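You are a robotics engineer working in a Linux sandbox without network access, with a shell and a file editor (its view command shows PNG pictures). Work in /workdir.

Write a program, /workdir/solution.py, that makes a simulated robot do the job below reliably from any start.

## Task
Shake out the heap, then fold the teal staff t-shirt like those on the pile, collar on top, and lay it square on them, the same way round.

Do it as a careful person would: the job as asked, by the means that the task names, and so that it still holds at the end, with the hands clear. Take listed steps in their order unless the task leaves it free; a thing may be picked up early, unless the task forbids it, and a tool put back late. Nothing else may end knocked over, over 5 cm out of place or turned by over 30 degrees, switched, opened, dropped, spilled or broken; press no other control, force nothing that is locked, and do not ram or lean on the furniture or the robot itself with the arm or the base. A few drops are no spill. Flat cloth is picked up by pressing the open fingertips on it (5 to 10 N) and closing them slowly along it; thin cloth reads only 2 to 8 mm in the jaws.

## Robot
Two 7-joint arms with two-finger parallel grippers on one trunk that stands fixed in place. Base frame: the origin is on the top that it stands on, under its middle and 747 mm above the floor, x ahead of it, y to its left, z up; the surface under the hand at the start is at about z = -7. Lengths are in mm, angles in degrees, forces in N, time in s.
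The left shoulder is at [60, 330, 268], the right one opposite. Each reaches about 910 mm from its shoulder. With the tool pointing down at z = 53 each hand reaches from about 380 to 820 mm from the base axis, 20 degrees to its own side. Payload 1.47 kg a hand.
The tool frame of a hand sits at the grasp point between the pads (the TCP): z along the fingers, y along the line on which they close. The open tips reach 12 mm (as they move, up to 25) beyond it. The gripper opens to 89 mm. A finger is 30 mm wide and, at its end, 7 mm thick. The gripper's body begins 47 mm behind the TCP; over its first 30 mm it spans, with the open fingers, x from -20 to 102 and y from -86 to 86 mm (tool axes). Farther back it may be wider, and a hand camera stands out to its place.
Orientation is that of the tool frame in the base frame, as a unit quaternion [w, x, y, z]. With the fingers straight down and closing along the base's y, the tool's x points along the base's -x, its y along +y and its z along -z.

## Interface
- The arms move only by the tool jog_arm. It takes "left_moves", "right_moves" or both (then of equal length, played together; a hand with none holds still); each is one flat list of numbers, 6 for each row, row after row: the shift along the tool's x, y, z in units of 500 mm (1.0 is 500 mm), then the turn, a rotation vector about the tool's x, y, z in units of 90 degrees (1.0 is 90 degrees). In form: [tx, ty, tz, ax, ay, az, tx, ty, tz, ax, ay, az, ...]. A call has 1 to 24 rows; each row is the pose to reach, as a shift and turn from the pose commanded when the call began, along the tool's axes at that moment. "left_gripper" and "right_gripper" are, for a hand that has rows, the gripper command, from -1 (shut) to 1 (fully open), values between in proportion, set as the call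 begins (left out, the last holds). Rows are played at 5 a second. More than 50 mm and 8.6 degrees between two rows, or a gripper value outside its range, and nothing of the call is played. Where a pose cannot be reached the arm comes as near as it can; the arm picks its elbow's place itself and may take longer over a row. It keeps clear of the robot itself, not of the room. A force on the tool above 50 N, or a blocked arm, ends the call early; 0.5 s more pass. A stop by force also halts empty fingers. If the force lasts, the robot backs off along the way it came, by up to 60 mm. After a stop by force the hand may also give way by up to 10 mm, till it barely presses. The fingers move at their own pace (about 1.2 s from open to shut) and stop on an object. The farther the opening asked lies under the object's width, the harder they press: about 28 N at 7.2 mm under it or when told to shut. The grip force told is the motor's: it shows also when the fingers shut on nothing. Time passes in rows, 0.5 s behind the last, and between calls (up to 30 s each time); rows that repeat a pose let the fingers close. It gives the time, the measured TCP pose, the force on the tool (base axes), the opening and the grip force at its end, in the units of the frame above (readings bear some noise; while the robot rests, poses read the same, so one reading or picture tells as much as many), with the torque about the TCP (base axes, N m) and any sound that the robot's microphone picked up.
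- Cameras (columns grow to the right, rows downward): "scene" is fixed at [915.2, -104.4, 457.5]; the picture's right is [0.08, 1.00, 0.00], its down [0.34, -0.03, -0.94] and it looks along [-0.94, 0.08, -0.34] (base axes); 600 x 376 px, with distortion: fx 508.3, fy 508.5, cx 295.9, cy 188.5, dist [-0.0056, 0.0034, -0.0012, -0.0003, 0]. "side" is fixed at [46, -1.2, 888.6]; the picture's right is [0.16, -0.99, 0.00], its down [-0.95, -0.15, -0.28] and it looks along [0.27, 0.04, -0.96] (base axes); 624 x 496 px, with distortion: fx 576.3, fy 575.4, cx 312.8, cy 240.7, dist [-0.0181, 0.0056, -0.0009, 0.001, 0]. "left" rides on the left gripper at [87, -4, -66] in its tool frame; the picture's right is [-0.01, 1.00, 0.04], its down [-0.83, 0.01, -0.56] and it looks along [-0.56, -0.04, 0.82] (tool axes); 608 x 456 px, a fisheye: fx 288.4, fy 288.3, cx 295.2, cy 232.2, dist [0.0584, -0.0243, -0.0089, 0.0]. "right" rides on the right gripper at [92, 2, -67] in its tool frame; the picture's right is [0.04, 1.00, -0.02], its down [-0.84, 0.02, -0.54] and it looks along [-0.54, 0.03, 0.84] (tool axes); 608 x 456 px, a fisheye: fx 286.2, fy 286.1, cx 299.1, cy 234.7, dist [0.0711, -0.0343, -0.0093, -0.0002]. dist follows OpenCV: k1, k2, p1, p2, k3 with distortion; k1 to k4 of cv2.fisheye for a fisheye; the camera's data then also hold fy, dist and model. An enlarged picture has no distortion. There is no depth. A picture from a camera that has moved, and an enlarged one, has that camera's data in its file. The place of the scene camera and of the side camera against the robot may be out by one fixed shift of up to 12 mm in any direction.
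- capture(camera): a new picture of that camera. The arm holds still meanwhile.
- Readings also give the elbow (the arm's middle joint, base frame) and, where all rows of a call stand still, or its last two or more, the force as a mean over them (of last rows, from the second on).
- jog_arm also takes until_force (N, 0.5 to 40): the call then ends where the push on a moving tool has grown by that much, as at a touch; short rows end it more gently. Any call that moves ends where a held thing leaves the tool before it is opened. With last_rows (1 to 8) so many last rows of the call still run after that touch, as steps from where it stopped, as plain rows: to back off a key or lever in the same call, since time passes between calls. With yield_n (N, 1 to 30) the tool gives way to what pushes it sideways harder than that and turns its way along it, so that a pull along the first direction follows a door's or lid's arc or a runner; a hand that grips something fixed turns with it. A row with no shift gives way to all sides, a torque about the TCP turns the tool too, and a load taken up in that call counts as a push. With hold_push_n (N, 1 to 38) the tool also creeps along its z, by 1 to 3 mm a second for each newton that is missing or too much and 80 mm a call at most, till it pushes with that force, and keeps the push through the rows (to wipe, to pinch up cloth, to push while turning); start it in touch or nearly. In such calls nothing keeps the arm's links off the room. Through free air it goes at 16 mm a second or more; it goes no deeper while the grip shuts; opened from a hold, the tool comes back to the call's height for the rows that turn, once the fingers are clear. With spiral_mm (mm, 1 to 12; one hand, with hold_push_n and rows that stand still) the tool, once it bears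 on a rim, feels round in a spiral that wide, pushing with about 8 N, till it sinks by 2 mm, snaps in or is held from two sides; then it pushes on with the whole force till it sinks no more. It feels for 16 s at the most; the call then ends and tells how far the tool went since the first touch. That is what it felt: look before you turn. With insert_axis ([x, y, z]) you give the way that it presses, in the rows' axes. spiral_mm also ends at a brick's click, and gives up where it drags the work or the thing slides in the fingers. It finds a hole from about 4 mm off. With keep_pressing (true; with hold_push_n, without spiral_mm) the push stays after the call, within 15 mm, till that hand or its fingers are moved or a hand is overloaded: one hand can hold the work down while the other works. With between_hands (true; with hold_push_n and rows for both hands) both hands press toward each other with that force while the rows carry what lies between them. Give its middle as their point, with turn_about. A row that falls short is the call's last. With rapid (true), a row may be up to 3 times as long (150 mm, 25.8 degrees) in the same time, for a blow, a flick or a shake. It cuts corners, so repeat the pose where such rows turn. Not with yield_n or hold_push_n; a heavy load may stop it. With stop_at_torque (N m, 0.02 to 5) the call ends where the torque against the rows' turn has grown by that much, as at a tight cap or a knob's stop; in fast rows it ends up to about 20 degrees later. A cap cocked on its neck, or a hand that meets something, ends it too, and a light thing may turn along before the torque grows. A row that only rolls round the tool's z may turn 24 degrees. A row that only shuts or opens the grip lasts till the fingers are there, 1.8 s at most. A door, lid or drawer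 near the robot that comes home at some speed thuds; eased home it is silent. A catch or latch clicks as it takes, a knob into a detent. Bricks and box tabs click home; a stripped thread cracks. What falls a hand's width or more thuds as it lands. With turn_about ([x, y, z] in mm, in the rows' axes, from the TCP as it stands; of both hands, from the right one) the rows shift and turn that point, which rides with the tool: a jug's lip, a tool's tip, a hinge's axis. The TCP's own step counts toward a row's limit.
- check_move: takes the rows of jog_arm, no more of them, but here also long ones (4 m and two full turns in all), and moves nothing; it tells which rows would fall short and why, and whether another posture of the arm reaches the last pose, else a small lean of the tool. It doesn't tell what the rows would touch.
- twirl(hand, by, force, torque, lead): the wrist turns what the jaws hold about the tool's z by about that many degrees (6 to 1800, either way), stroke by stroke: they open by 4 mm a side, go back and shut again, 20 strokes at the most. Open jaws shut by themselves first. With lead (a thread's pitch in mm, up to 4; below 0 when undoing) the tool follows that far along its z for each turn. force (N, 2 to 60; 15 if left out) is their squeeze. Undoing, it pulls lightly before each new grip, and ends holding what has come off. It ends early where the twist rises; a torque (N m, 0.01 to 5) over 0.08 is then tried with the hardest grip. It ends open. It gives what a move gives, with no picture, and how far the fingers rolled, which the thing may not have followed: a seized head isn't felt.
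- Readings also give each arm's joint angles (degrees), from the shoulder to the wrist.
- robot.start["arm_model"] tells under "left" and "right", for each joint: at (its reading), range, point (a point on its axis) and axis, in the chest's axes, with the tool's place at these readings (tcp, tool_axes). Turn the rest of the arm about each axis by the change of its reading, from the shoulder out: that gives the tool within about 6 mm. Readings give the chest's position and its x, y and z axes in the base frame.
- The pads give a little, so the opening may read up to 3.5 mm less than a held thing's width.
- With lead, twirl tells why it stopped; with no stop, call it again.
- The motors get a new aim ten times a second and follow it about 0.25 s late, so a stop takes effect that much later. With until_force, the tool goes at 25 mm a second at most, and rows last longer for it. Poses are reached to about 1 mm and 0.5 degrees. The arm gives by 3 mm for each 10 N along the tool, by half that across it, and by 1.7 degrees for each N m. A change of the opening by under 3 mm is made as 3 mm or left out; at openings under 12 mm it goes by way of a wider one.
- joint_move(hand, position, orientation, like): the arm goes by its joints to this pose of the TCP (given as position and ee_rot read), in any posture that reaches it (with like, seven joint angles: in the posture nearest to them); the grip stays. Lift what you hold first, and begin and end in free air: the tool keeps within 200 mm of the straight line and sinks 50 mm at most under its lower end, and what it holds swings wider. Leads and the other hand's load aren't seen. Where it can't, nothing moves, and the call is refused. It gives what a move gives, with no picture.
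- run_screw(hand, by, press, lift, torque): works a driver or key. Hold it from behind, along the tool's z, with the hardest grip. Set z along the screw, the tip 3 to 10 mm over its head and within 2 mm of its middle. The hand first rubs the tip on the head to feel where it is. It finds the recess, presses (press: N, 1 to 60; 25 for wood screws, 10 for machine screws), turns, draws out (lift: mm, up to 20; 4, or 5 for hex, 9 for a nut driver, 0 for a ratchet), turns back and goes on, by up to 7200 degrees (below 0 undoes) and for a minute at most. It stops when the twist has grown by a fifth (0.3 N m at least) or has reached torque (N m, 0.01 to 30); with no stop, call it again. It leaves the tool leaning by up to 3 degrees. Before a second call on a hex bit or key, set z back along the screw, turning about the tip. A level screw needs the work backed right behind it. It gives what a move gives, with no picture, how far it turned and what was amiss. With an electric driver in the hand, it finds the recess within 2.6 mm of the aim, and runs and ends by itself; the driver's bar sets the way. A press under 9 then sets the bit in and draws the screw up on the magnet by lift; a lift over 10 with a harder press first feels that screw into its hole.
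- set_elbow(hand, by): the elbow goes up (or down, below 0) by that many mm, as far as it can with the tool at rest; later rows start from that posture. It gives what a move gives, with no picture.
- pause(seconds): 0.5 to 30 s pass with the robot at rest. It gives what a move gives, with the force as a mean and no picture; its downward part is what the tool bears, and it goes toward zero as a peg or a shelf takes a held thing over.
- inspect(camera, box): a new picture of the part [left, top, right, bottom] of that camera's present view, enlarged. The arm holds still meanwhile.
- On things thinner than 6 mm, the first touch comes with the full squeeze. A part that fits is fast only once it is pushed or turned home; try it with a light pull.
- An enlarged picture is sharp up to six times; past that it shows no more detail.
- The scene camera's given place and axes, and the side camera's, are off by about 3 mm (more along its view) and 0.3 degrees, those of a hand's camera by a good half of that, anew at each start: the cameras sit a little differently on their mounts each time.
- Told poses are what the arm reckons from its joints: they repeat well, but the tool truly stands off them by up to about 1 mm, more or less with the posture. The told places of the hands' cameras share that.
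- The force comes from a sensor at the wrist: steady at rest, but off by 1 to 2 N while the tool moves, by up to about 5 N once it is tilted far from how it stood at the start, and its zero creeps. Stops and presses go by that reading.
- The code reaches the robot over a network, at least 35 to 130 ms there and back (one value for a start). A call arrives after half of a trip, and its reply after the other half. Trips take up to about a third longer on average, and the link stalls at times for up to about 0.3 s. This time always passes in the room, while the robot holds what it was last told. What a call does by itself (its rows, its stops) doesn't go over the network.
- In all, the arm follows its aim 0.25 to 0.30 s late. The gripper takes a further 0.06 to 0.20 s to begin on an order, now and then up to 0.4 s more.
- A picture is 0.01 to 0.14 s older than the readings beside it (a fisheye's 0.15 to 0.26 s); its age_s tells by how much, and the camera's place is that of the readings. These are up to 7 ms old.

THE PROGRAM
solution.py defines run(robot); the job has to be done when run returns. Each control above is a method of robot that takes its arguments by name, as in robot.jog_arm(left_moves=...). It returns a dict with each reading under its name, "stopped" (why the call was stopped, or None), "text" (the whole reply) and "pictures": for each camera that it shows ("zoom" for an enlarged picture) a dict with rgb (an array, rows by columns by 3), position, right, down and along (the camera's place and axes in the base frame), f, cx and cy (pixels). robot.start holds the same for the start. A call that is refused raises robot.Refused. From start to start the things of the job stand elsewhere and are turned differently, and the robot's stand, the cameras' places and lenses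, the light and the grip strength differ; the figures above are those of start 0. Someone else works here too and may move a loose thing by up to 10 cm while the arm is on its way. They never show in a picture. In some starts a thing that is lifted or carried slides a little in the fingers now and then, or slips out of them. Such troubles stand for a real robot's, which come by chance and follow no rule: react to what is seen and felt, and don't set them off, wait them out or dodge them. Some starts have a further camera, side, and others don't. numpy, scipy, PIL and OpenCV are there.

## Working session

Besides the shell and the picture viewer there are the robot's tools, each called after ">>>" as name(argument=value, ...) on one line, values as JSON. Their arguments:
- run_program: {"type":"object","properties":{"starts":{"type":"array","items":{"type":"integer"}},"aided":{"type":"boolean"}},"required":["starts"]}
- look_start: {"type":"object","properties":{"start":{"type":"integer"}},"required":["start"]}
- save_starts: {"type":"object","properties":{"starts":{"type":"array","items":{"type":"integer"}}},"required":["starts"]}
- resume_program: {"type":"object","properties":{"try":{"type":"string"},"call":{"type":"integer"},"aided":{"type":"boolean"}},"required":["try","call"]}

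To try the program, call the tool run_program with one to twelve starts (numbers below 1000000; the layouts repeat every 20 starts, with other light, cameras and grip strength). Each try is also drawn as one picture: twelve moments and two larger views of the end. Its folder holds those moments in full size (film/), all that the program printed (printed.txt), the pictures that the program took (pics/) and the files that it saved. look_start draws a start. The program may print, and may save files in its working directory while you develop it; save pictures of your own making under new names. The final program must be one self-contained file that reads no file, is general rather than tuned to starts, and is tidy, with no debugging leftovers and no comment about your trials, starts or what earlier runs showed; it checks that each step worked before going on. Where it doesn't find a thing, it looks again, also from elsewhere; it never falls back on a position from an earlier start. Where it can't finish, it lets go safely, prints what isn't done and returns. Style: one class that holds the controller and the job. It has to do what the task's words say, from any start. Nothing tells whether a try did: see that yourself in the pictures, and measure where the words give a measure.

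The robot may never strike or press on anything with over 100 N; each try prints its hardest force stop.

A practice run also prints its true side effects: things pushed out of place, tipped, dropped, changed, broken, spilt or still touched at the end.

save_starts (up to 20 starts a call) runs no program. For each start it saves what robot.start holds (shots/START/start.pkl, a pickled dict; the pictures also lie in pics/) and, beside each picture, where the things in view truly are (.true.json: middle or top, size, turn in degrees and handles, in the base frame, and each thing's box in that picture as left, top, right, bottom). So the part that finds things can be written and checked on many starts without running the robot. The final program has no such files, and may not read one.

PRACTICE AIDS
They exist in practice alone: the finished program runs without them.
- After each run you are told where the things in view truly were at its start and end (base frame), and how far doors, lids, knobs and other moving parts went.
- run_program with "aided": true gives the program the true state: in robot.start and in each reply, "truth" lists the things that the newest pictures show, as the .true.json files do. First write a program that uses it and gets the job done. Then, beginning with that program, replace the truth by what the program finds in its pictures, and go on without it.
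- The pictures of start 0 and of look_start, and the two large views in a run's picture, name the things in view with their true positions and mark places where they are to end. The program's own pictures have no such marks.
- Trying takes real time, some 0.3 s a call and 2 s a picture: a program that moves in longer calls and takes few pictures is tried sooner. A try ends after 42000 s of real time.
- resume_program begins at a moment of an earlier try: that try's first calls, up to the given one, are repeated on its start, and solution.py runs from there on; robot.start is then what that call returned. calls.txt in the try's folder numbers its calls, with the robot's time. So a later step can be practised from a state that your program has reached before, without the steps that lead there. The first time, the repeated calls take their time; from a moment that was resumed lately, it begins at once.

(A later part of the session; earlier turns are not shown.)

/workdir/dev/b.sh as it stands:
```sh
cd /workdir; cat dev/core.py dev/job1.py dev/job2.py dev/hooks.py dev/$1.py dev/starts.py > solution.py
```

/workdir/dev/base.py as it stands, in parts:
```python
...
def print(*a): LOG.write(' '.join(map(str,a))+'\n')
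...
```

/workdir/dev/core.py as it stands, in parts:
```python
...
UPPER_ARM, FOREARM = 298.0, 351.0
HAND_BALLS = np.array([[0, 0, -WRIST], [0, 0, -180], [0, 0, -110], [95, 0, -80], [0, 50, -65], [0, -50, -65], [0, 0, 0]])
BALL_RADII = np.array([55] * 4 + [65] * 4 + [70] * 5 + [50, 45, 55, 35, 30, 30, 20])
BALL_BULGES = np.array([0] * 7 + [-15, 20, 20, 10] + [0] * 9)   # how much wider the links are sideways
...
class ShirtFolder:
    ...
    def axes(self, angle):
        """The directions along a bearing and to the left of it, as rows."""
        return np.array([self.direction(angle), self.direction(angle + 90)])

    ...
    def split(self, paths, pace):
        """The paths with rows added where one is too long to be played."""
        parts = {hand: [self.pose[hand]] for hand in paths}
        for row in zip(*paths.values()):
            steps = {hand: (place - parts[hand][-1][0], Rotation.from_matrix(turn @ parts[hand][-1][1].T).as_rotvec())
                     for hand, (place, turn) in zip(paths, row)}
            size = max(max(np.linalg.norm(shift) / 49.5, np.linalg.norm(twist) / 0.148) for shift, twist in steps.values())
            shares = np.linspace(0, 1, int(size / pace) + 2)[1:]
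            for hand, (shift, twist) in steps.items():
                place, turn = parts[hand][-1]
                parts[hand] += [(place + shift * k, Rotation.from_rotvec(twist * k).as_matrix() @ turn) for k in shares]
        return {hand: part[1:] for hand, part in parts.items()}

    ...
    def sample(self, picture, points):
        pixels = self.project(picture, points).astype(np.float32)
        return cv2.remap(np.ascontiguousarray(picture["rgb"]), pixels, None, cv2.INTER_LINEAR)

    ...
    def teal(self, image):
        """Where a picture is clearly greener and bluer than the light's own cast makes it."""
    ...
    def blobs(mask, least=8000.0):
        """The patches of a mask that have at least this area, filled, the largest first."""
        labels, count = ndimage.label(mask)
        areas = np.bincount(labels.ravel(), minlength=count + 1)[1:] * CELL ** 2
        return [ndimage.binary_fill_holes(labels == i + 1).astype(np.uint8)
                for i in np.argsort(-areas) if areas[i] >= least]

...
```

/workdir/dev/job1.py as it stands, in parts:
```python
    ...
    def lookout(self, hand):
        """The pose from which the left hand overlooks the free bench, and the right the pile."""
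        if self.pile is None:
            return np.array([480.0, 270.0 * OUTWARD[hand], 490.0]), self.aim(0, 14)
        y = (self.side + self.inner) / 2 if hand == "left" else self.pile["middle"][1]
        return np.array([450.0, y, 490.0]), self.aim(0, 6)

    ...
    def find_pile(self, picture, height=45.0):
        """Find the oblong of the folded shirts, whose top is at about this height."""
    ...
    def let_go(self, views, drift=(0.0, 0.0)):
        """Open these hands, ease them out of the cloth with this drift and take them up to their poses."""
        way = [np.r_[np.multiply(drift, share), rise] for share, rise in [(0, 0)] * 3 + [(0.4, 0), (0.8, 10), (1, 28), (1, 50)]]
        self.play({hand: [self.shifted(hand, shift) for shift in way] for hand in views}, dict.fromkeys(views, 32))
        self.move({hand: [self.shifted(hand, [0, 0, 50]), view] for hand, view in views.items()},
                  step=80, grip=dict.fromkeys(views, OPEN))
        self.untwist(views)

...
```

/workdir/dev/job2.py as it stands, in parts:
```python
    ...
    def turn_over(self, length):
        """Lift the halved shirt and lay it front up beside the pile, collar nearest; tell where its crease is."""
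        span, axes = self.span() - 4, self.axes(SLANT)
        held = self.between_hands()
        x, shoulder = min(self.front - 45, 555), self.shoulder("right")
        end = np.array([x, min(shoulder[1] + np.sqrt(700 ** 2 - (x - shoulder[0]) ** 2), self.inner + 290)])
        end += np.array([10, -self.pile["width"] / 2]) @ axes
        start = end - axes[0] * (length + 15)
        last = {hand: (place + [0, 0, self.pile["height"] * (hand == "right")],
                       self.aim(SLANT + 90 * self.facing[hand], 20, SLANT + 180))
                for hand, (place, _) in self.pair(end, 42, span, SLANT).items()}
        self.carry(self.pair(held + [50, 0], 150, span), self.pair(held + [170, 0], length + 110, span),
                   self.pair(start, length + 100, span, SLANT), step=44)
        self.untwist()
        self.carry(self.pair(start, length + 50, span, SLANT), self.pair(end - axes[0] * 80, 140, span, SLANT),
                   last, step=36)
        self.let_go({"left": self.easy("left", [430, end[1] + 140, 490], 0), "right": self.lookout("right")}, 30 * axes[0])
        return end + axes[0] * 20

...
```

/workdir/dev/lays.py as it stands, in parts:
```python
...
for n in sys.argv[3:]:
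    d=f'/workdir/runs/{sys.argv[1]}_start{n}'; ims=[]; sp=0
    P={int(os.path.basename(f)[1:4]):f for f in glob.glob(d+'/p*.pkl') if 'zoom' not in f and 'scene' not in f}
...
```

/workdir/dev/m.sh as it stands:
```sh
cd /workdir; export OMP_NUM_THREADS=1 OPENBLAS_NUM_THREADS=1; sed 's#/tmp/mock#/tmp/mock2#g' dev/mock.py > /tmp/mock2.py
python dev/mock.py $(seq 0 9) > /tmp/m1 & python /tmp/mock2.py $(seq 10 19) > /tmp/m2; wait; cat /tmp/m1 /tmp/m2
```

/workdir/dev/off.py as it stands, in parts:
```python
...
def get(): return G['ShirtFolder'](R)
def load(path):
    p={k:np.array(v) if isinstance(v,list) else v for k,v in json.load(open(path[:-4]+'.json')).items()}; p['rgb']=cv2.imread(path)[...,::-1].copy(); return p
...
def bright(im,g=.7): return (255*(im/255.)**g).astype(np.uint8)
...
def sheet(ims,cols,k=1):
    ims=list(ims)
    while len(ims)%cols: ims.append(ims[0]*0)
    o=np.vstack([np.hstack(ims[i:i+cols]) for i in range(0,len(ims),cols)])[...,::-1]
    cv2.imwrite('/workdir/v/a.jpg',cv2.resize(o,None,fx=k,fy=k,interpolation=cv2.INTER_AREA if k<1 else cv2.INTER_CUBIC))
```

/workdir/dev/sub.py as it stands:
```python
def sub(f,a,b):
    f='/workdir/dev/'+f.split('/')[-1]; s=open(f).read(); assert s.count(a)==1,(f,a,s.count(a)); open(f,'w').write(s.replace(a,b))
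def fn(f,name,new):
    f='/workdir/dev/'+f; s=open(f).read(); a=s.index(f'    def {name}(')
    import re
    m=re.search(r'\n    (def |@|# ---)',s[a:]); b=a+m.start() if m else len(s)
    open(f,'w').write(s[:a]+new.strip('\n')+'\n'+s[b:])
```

```bash
cd /workdir/dev; cat > /tmp/ed.py <<'EOF'
import sys; sys.path.insert(0,'/workdir/dev')
from sub import *
sub('core.py','''[95, 0, -80], [0, 50, -65], [0, -50, -65], [0, 0, 0]])''','''[95, 0, -80],
                       [0, 50, -65], [0, -50, -65], [0, 0, 0]])''')
sub('core.py','''            size = max(max(np.linalg.norm(shift) / 49.5, np.linalg.norm(twist) / 0.148) for shift, twist in steps.values())''','''            size = max(max(np.linalg.norm(shift) / 49.5, np.linalg.norm(twist) / 0.148)
                       for shift, twist in steps.values())''')
sub('job1.py','''rise] for share, rise in [(0, 0)] * 3''','''rise]
               for share, rise in [(0, 0)] * 3''')
sub('job2.py','''"right": self.lookout("right")}, 30 * axes[0])''','''"right": self.lookout("right")},
                    30 * axes[0])''')
EOF
python /tmp/ed.py; cd ..; sh dev/b.sh mk; sh dev/m.sh | grep -c DONE
cat dev/core.py dev/job1.py dev/job2.py > solution.py; awk 'length>120{print FILENAME": "FNR": "length}' solution.py; cp dev/*.py dev/*.sh solution.py dev_old11/; md5sum solution.py; tail -32 solution.py
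```

```text
20
893a3c51d44978fc212778c2cf167f3c  solution.py
        except (Trouble, self.robot.Refused) as trouble:
            print(f"Setback: {trouble}.")
            return False
        return True

    def attempt(self):
        if self.pile is None:
            self.survey()
        else:
            self.regroup()
            if not self.draped and not self.holds("right"):
                self.track_pile()
        neck, angle = self.spread(self.pick_up())
        self.halve(neck, angle)
        length, width = self.take_crease(neck)
        self.drape(*self.take_side(self.turn_over(length), width))
        if not self.succeeds(self.pat):
            self.regroup()
        self.check_fold()

    def run(self):
        for _ in range(ATTEMPTS):
            if self.reading["time"] < PATIENCE and self.succeeds(self.attempt):
                print("The shirt lies folded on the pile.")
                return
        if not any(self.succeeds(self.put_down) for _ in range(2)):
            self.succeeds(lambda: self.grip(dict.fromkeys(HANDS, OPEN)))
        print("Not done: the shirt doesn't lie neatly folded on the pile.")


def run(robot):
    ShirtFolder(robot).run()
```

>>> run_program(starts=[220,222,223,226,227,229,230,233,234,236,238,239])

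```text
start 220: the simulator could not run this start; take another

start 222: the simulator could not run this start; take another

start 223: the simulator could not run this start; take another

start 226: the simulator could not run this start; take another

start 227: the simulator could not run this start; take another

start 229: the simulator could not run this start; take another

start 230: the simulator could not run this start; take another

start 233: the simulator could not run this start; take another

start 234: the simulator could not run this start; take another

start 236: the simulator could not run this start; take another

start 238: the simulator could not run this start; take another

start 239: the simulator could not run this start; take another
```

```bash
cd /workdir; df -h /workdir /tmp | cat; du -sh runs; ls -d runs/024* 2>&1 | head -14; for d in $(ls -d runs/024* 2>/dev/null | head -3); do echo $d; ls $d | head; tail -3 $d/calls.txt 2>/dev/null; cat $d/printed.txt 2>/dev/null; done; free -g | cat
```

```text
Filesystem      Size  Used Avail Use% Mounted on
/dev/vda        252G  4.9G   77G   6% /
/dev/vda        252G  4.9G   77G   6% /
3.3G	runs
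runs/024_start220
runs/024_start222
runs/024_start223
runs/024_start226
runs/024_start227
runs/024_start229
runs/024_start230
runs/024_start233
runs/024_start234
runs/024_start236
runs/024_start238
runs/024_start239
runs/024_start220
pics
printed.txt
solution.py
runs/024_start222
pics
printed.txt
solution.py
runs/024_start223
pics
printed.txt
solution.py
               total        used        free      shared  buff/cache   available
Mem:               3           0           3           0           0           3
Swap:              0           0           0
```

```bash
cd /workdir; for d in runs/024*; do echo $d $(ls $d/pics | grep -c png) $(ls $d/pics | tail -1) $(stat -c %y $d/solution.py | cut -c12-19) $(stat -c %y $d/pics/$(ls $d/pics | tail -1) | cut -c12-19) $(stat -c %y $d/printed.txt | cut -c12-19) "$(cat $d/printed.txt | tail -5)"; done; ls runs/023_start161 | grep -v pkl; ls runs/023_start161/pics | grep -c png
```

```text
runs/024_start220 33 122_zoom.png 17:45:47 00:00:00 17:45:47 
runs/024_start222 23 084_left.png 17:45:30 00:00:00 17:45:30 
runs/024_start223 29 091_left.png 17:45:37 00:00:00 17:45:37 
runs/024_start226 32 123_zoom.png 17:44:14 00:00:00 17:44:14 
runs/024_start227 34 107_right.png 17:44:14 00:00:00 17:44:15 
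runs/024_start229 31 120_right.png 17:45:48 00:00:00 17:45:49 
runs/024_start230 39 124_left.png 17:44:13 00:00:00 17:44:14 
runs/024_start233 34 114_left.png 17:45:53 00:00:00 17:54:03 Setback: stopped in row 7 (left hand): the held thing left the tool; the commanded pose is now the measured one.
runs/024_start234 34 106_right.png 17:44:14 00:00:00 17:44:14 
runs/024_start236 37 120_left.png 17:45:44 00:00:00 17:45:44 
runs/024_start238 26 097_right.png 17:44:12 00:00:00 17:44:12 
runs/024_start239 24 081_left.png 17:49:07 00:00:00 17:49:07 
calls.txt
film
film.png
log.txt
pics
printed.txt
solution.py
51
```

```bash
cd /workdir; md5sum solution.py
```

```text
893a3c51d44978fc212778c2cf167f3c  solution.py
```

>>> run_program(starts=[240,242,243,246,247,249,250,253,254,256,258,259])

```text
start 240: the program ran to its end; ended at 330 s after 161 calls; force stops 0; side effects: none; picture: runs/025_start240/film.png
truly, at the start (base frame, mm): teal staff t-shirt middle [278.0, -43.0, 32.0], its own corners (two of the hem, then the upper outer ends) [[282.0, 49.0, -5.0], [319.0, -49.0, -5.0], [163.0, 23.0, 7.0], [355.0, 30.0, -6.0]], the middle of its top edge [271.0, -162.0, -2.0], 13% lying open; folded teal t-shirt middle [374.0, -372.0, 29.0]; folded teal t-shirt middle [379.0, -379.0, 11.0]; shirt board middle [378.0, -377.0, -3.0], turned 76.0 degrees
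truly, at the end (base frame, mm): teal staff t-shirt middle [395.0, -373.0, 49.0], its own corners (two of the hem, then the upper outer ends) [[268.0, -330.0, 42.0], [288.0, -313.0, 42.0], [346.0, -383.0, 48.0], [348.0, -283.0, 38.0]], the middle of its top edge [219.0, -336.0, 41.0], 28% lying open
The shirt lies folded on the pile.

start 242: the program ran to its end; ended at 418 s after 199 calls; force stops 0; side effects: none; picture: runs/025_start242/film.png
truly, at the start (base frame, mm): teal staff t-shirt middle [282.0, 173.0, 43.0], its own corners (two of the hem, then the upper outer ends) [[268.0, 266.0, 3.0], [301.0, 164.0, 1.0], [152.0, 246.0, 11.0], [337.0, 246.0, 1.0]], the middle of its top edge [257.0, 62.0, 4.0], 12% lying open; folded teal t-shirt middle [368.0, -188.0, 36.0]; folded teal t-shirt middle [375.0, -193.0, 17.0]; shirt board middle [373.0, -191.0, 4.0], turned 99.0 degrees
truly, at the end (base frame, mm): teal staff t-shirt middle [392.0, -180.0, 55.0], its own corners (two of the hem, then the upper outer ends) [[255.0, -232.0, 48.0], [269.0, -174.0, 47.0], [333.0, -237.0, 52.0], [356.0, -148.0, 44.0]], the middle of its top edge [217.0, -215.0, 47.0], 28% lying open
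The shirt lies folded on the pile.

start 243: the program ran to its end; ended at 305 s after 146 calls; force stops 0; side effects: none; picture: runs/025_start243/film.png
truly, at the start (base frame, mm): teal staff t-shirt middle [299.0, 49.0, 32.0], its own corners (two of the hem, then the upper outer ends) [[298.0, 99.0, -6.0], [312.0, -7.0, -6.0], [167.0, 128.0, -6.0], [362.0, 66.0, -6.0]], the middle of its top edge [191.0, 17.0, -6.0], 14% lying open; folded teal t-shirt middle [333.0, -317.0, 29.0]; folded teal t-shirt middle [339.0, -323.0, 10.0]; shirt board middle [337.0, -321.0, -3.0], turned 88.0 degrees
truly, at the end (base frame, mm): teal staff t-shirt middle [351.0, -315.0, 47.0], its own corners (two of the hem, then the upper outer ends) [[197.0, -325.0, 40.0], [217.0, -275.0, 40.0], [305.0, -365.0, 45.0], [302.0, -269.0, 36.0]], the middle of its top edge [174.0, -311.0, 40.0], 27% lying open
The shirt lies folded on the pile.

start 246: the program ran to its end; ended at 327 s after 171 calls; force stops 0; side effects: none; picture: runs/025_start246/film.png
truly, at the start (base frame, mm): teal staff t-shirt middle [288.0, 114.0, 37.0], its own corners (two of the hem, then the upper outer ends) [[286.0, 208.0, -3.0], [305.0, 102.0, -5.0], [168.0, 203.0, 5.0], [352.0, 178.0, -5.0]], the middle of its top edge [249.0, 7.0, -2.0], 12% lying open; folded teal t-shirt middle [362.0, -224.0, 30.0]; folded teal t-shirt middle [368.0, -230.0, 11.0]; shirt board middle [367.0, -228.0, -2.0], turned 88.0 degrees
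truly, at the end (base frame, mm): teal staff t-shirt middle [384.0, -224.0, 49.0], its own corners (two of the hem, then the upper outer ends) [[227.0, -256.0, 41.0], [250.0, -212.0, 43.0], [328.0, -282.0, 48.0], [341.0, -178.0, 37.0]], the middle of its top edge [213.0, -228.0, 45.0], 26% lying open
The shirt lies folded on the pile.

start 247: the program ran to its end; ended at 293 s after 140 calls; force stops 0; side effects: none; picture: runs/025_start247/film.png
truly, at the start (base frame, mm): teal staff t-shirt middle [248.0, 117.0, 42.0], its own corners (two of the hem, then the upper outer ends) [[252.0, 23.0, 2.0], [230.0, 128.0, 0.0], [369.0, 31.0, 10.0], [186.0, 51.0, -1.0]], the middle of its top edge [285.0, 224.0, 3.0], 12% lying open; folded teal t-shirt middle [362.0, -194.0, 34.0]; folded teal t-shirt middle [368.0, -200.0, 15.0]; shirt board middle [366.0, -198.0, 2.0], turned 87.0 degrees
truly, at the end (base frame, mm): teal staff t-shirt middle [375.0, -195.0, 53.0], its own corners (two of the hem, then the upper outer ends) [[206.0, -204.0, 56.0], [237.0, -145.0, 45.0], [337.0, -238.0, 52.0], [333.0, -127.0, 44.0]], the middle of its top edge [205.0, -194.0, 58.0], 27% lying open
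The shirt lies folded on the pile.

start 249: the program ran to its end; ended at 267 s after 109 calls; force stops 0; side effects: none; picture: runs/025_start249/film.png
truly, at the start (base frame, mm): teal staff t-shirt middle [240.0, -63.0, 42.0], its own corners (two of the hem, then the upper outer ends) [[251.0, -156.0, 2.0], [222.0, -53.0, 0.0], [368.0, -139.0, 10.0], [183.0, -133.0, -1.0]], the middle of its top edge [268.0, 48.0, 3.0], 12% lying open; folded teal t-shirt middle [389.0, -449.0, 34.0]; folded teal t-shirt middle [396.0, -454.0, 15.0]; shirt board middle [394.0, -453.0, 2.0], turned 95.0 degrees
truly, at the end (base frame, mm): teal staff t-shirt middle [407.0, -449.0, 52.0], its own corners (two of the hem, then the upper outer ends) [[246.0, -486.0, 45.0], [285.0, -418.0, 44.0], [394.0, -493.0, 51.0], [320.0, -396.0, 41.0]], the middle of its top edge [227.0, -447.0, 45.0], 28% lying open
The shirt lies folded on the pile.

start 250: the program ran to its end; ended at 315 s after 154 calls; force stops 0; side effects: none; picture: runs/025_start250/film.png
truly, at the start (base frame, mm): teal staff t-shirt middle [298.0, 110.0, 30.0], its own corners (two of the hem, then the upper outer ends) [[295.0, 205.0, -6.0], [237.0, 178.0, -8.0], [174.0, 190.0, 2.0], [360.0, 168.0, -8.0]], the middle of its top edge [258.0, -4.0, -5.0], 14% lying open; folded teal t-shirt middle [345.0, -224.0, 27.0]; folded teal t-shirt middle [350.0, -231.0, 8.0]; shirt board middle [349.0, -229.0, -5.0], turned 78.0 degrees
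truly, at the end (base frame, mm): teal staff t-shirt middle [370.0, -230.0, 46.0], its own corners (two of the hem, then the upper outer ends) [[225.0, -215.0, 38.0], [251.0, -184.0, 39.0], [305.0, -283.0, 50.0], [349.0, -166.0, 34.0]], the middle of its top edge [198.0, -211.0, 39.0], 27% lying open
The shirt lies folded on the pile.

start 253: the program ran to its end; ended at 674 s after 340 calls; force stops 0; side effects: none; picture: runs/025_start253/film.png
truly, at the start (base frame, mm): teal staff t-shirt middle [264.0, 192.0, 34.0], its own corners (two of the hem, then the upper outer ends) [[263.0, 269.0, -7.0], [284.0, 156.0, -6.0], [119.0, 181.0, -6.0], [331.0, 239.0, -8.0]], the middle of its top edge [230.0, 61.0, -4.0], 14% lying open; folded teal t-shirt middle [337.0, -201.0, 28.0]; folded teal t-shirt middle [343.0, -207.0, 9.0]; shirt board middle [342.0, -205.0, -4.0], turned 87.0 degrees
truly, at the end (base frame, mm): teal staff t-shirt middle [360.0, -203.0, 46.0], its own corners (two of the hem, then the upper outer ends) [[196.0, -249.0, 39.0], [236.0, -162.0, 43.0], [300.0, -259.0, 43.0], [327.0, -153.0, 37.0]], the middle of its top edge [198.0, -190.0, 42.0], 26% lying open
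Setback: stopped in row 11 (right hand): the held thing left the tool; the commanded pose is now the measured one.
The shirt lies folded on the pile.

start 254: the program ran to its end; ended at 313 s after 147 calls; force stops 0; side effects: none; picture: runs/025_start254/film.png
truly, at the start (base frame, mm): teal staff t-shirt middle [290.0, 120.0, 31.0], its own corners (two of the hem, then the upper outer ends) [[310.0, 212.0, -7.0], [247.0, 137.0, 10.0], [190.0, 205.0, 2.0], [373.0, 178.0, -8.0]], the middle of its top edge [263.0, 10.0, -5.0], 12% lying open; folded teal t-shirt middle [361.0, -254.0, 27.0]; folded teal t-shirt middle [367.0, -260.0, 8.0]; shirt board middle [365.0, -258.0, -5.0], turned 81.0 degrees
truly, at the end (base frame, mm): teal staff t-shirt middle [381.0, -257.0, 46.0], its own corners (two of the hem, then the upper outer ends) [[222.0, -258.0, 42.0], [251.0, -218.0, 41.0], [324.0, -316.0, 44.0], [344.0, -209.0, 34.0]], the middle of its top edge [213.0, -231.0, 44.0], 27% lying open
truly, parts that move: green mailer right outer wall turns from 90 (shut) to 0 (open) degrees: -0 at the start, -0 to -0 on the way, -0 at the end; green mailer left outer wall turns from 90 (shut) to 0 (open) degrees: -0 at the start, -0 to -0 on the way, -0 at the end; green mailer left wall top turns from 90 (shut) to 0 (open) degrees: 0 at the start, 0 to 0 on the way, 0 at the end; green mailer left inner wall turns from 90 (shut) to 0 (open) degrees: 0 at the start, 0 to 0 on the way, 0 at the end
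The shirt lies folded on the pile.

start 256: the program ran to its end; ended at 489 s after 262 calls; force stops 0; side effects: none; picture: runs/025_start256/film.png
truly, at the start (base frame, mm): teal staff t-shirt middle [283.0, 141.0, 32.0], its own corners (two of the hem, then the upper outer ends) [[266.0, 267.0, -4.0], [192.0, 215.0, -4.0], [154.0, 217.0, 3.0], [341.0, 210.0, -7.0]], the middle of its top edge [251.0, 27.0, -4.0], 13% lying open; folded teal t-shirt middle [350.0, -220.0, 28.0]; folded teal t-shirt middle [358.0, -223.0, 9.0]; shirt board middle [356.0, -222.0, -4.0], turned 110.0 degrees
truly, at the end (base frame, mm): teal staff t-shirt middle [369.0, -206.0, 47.0], its own corners (two of the hem, then the upper outer ends) [[242.0, -269.0, 49.0], [237.0, -220.0, 39.0], [322.0, -262.0, 44.0], [315.0, -180.0, 35.0]], the middle of its top edge [207.0, -275.0, 40.0], 27% lying open
The shirt lies folded on the pile.

start 258: the program ran to its end; ended at 274 s after 124 calls; force stops 0; side effects: none; picture: runs/025_start258/film.png
truly, at the start (base frame, mm): teal staff t-shirt middle [235.0, 106.0, 36.0], its own corners (two of the hem, then the upper outer ends) [[243.0, 12.0, -4.0], [216.0, 116.0, -6.0], [360.0, 26.0, 4.0], [175.0, 37.0, -6.0]], the middle of its top edge [266.0, 215.0, -3.0], 12% lying open; folded teal t-shirt middle [347.0, -244.0, 29.0]
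truly, at the end (base frame, mm): teal staff t-shirt middle [370.0, -241.0, 47.0], its own corners (two of the hem, then the upper outer ends) [[209.0, -278.0, 40.0], [252.0, -219.0, 37.0], [334.0, -308.0, 47.0], [329.0, -185.0, 41.0]], the middle of its top edge [194.0, -227.0, 40.0], 27% lying open
The shirt lies folded on the pile.

start 259: the program ran to its end; ended at 304 s after 133 calls; force stops 0; side effects: none; picture: runs/025_start259/film.png
truly, at the start (base frame, mm): teal staff t-shirt middle [241.0, 3.0, 38.0], its own corners (two of the hem, then the upper outer ends) [[246.0, -90.0, -2.0], [223.0, 14.0, -4.0], [364.0, -80.0, 6.0], [180.0, -64.0, -5.0]], the middle of its top edge [275.0, 112.0, -1.0], 12% lying open; folded teal t-shirt middle [351.0, -296.0, 30.0]; folded teal t-shirt middle [357.0, -302.0, 11.0]; shirt board middle [355.0, -300.0, -2.0], turned 90.0 degrees
truly, at the end (base frame, mm): teal staff t-shirt middle [370.0, -297.0, 49.0], its own corners (two of the hem, then the upper outer ends) [[225.0, -288.0, 44.0], [256.0, -216.0, 48.0], [311.0, -305.0, 54.0], [326.0, -270.0, 38.0]], the middle of its top edge [200.0, -308.0, 46.0], 28% lying open
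The shirt lies folded on the pile.
```

```bash
cd /workdir; cat > dev/fin2.py <<'EOF'
"""clean-build folds over the pile's outline: python dev/fin2.py RUN cols starts"""
from off import *
from scipy import ndimage
ims=[]
for n in sys.argv[3:]:
    d=f'/workdir/runs/{sys.argv[1]}_start{n}'; R_=sorted(glob.glob(d+'/pics/*_right.png'))
    th=[t for f in glob.glob(f'/workdir/shots/{int(n)%20}/pics/*.true.json') for t in json.load(open(f))['things'] if 'folded' in t['name']]
    S=get(); S.level=np.array([0,0,max(t['top_z'] for t in th)-47.]); p0,p=load(R_[1]),load(R_[-1]); S.find_pile(p0); P=S.pile; ax=S.axes(P['angle'])
    u,v=np.meshgrid(np.arange(215,-215,-1.),np.arange(180,-180,-1.),indexing='ij'); X=P['middle']+np.dstack([u,v])@ax
    im=S.sample(p,np.dstack([X,u*0+52])); m=S.blobs(S.teal(im))[0]; im=bright(im); m0=S.blobs(S.teal(S.sample(p0,np.dstack([X,u*0+38]))))[0]
    cv2.drawContours(im,cv2.findContours(m0,0,1)[0],-1,(255,0,0),1)
    def ext(m): r=np.nonzero(m[:,100:260].mean(1)>.5)[0]; return [215-r[0],215-r[-1]]+[180-np.nonzero(m[k])[0][j] for j in(0,-1) for k in(95,215,335)]
    print(n,'L,W',round(P['length']),round(P['width']),'far,near,left(f,m,n),right(f,m,n) diff',np.array(ext(m))-ext(m0),'most beyond pile',round(ndimage.distance_transform_edt(1-m0)[m>0].max()))
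    cv2.putText(im,n,(2,16),0,.6,(255,0,0),2); ims.append(im)
sheet(ims,int(sys.argv[2]),float(os.environ.get('K',1)))
EOF
K=1.2 python dev/fin2.py 025 4 240 242 243 246 247 249 250 253 254 256 258 259
```

```text
240 L,W 338 266 far,near,left(f,m,n),right(f,m,n) diff [ 5 -5  7  4  4 -3 -5  3] most beyond pile 23
242 L,W 341 272 far,near,left(f,m,n),right(f,m,n) diff [ 7 -2  3 10  2  7  0  3] most beyond pile 21
243 L,W 337 265 far,near,left(f,m,n),right(f,m,n) diff [ -1 -10   3  -2   2   3   0   6] most beyond pile 16
246 L,W 338 269 far,near,left(f,m,n),right(f,m,n) diff [-1  2 -1 -1 -1  3  2  5] most beyond pile 16
247 L,W 339 270 far,near,left(f,m,n),right(f,m,n) diff [-1 -9  3  4  2  5 -6  1] most beyond pile 20
249 L,W 339 266 far,near,left(f,m,n),right(f,m,n) diff [  1  -6   6   5   8  -8 -11   2] most beyond pile 27
250 L,W 338 268 far,near,left(f,m,n),right(f,m,n) diff [ 4  5 -2  0 -8  4 -3  2] most beyond pile 11
253 L,W 341 270 far,near,left(f,m,n),right(f,m,n) diff [ 1 10  0  1 -3  4 -5  1] most beyond pile 10
254 L,W 337 266 far,near,left(f,m,n),right(f,m,n) diff [ 2  1  1  4  4  4 -7 -2] most beyond pile 16
256 L,W 339 272 far,near,left(f,m,n),right(f,m,n) diff [ 8 -2  0  9  7  4  4  3] most beyond pile 16
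258 L,W 338 269 far,near,left(f,m,n),right(f,m,n) diff [ 0  3  0  6  3  5 -1  8] most beyond pile 10
259 L,W 337 266 far,near,left(f,m,n),right(f,m,n) diff [ -1   2   5   6   1   3 -18  -2] most beyond pile 20
```

View /workdir/v/a.jpg

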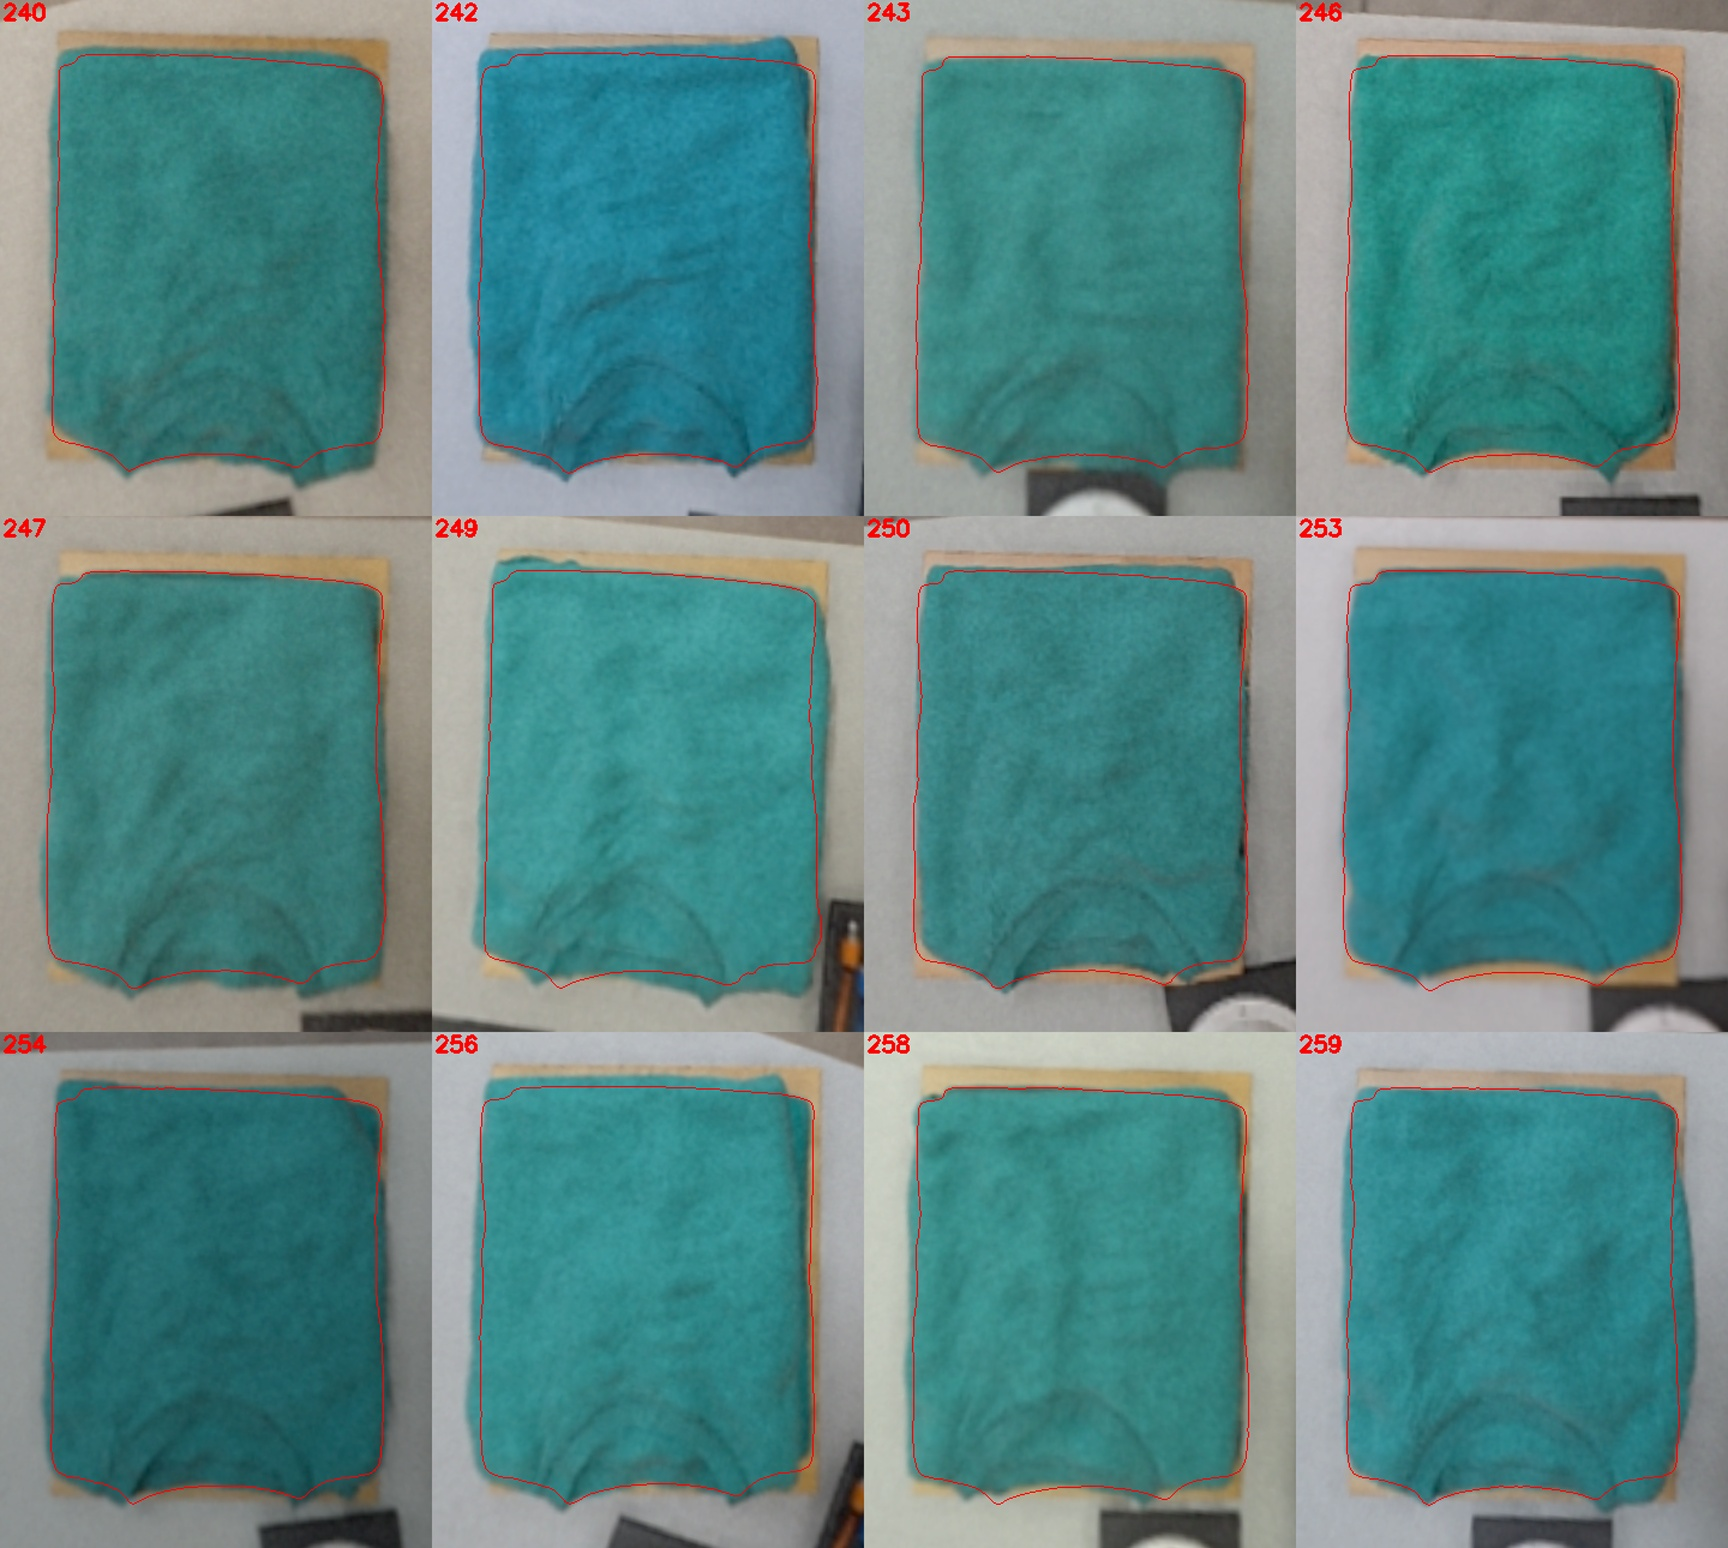

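```bash
cd /workdir; cat > dev/near2.py <<'EOF'
"""clean-build collar zooms: python dev/near2.py RUN cols starts"""
from off import *
ims=[]
for n in sys.argv[3:]:
    d=f'/workdir/runs/{sys.argv[1]}_start{n}'; R_=sorted(glob.glob(d+'/pics/*_right.png'))
    th=[t for f in glob.glob(f'/workdir/shots/{int(n)%20}/pics/*.true.json') for t in json.load(open(f))['things'] if 'folded' in t['name']]
    S=get(); S.level=np.array([0,0,max(t['top_z'] for t in th)-47.]); p0=load(R_[1]); p=load(sorted(glob.glob(d+'/pics/*_zoom.png'))[-1]); S.find_pile(p0); P=S.pile; ax=S.axes(P['angle'])
    u,v=np.meshgrid(np.arange(-70,-205,-.5),np.arange(155,-155,-.5),indexing='ij'); X=P['middle']+np.dstack([u,v])@ax
    im=S.sample(p,np.dstack([X,u*0+48])).astype(np.float32); g=im[...,1:].mean(2); med=np.median(g[:120]); im=np.clip(im*(150/med)*((g/med)**1.2)[...,None],0,255).astype(np.uint8)
    m0=S.blobs(S.teal(S.sample(p0,np.dstack([X,u*0+36]))))[0]
    cv2.drawContours(im,cv2.findContours(m0,0,1)[0],-1,(255,0,0),1); cv2.putText(im,n,(40,18),0,.6,(255,0,0),2); ims.append(im)
sheet(ims,int(sys.argv[2]),float(os.environ.get('K',1)))
EOF
python dev/near2.py 025 3 240 242 243 246 247 249 250 253 254 256 258 259
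```

```text
(no output)
```

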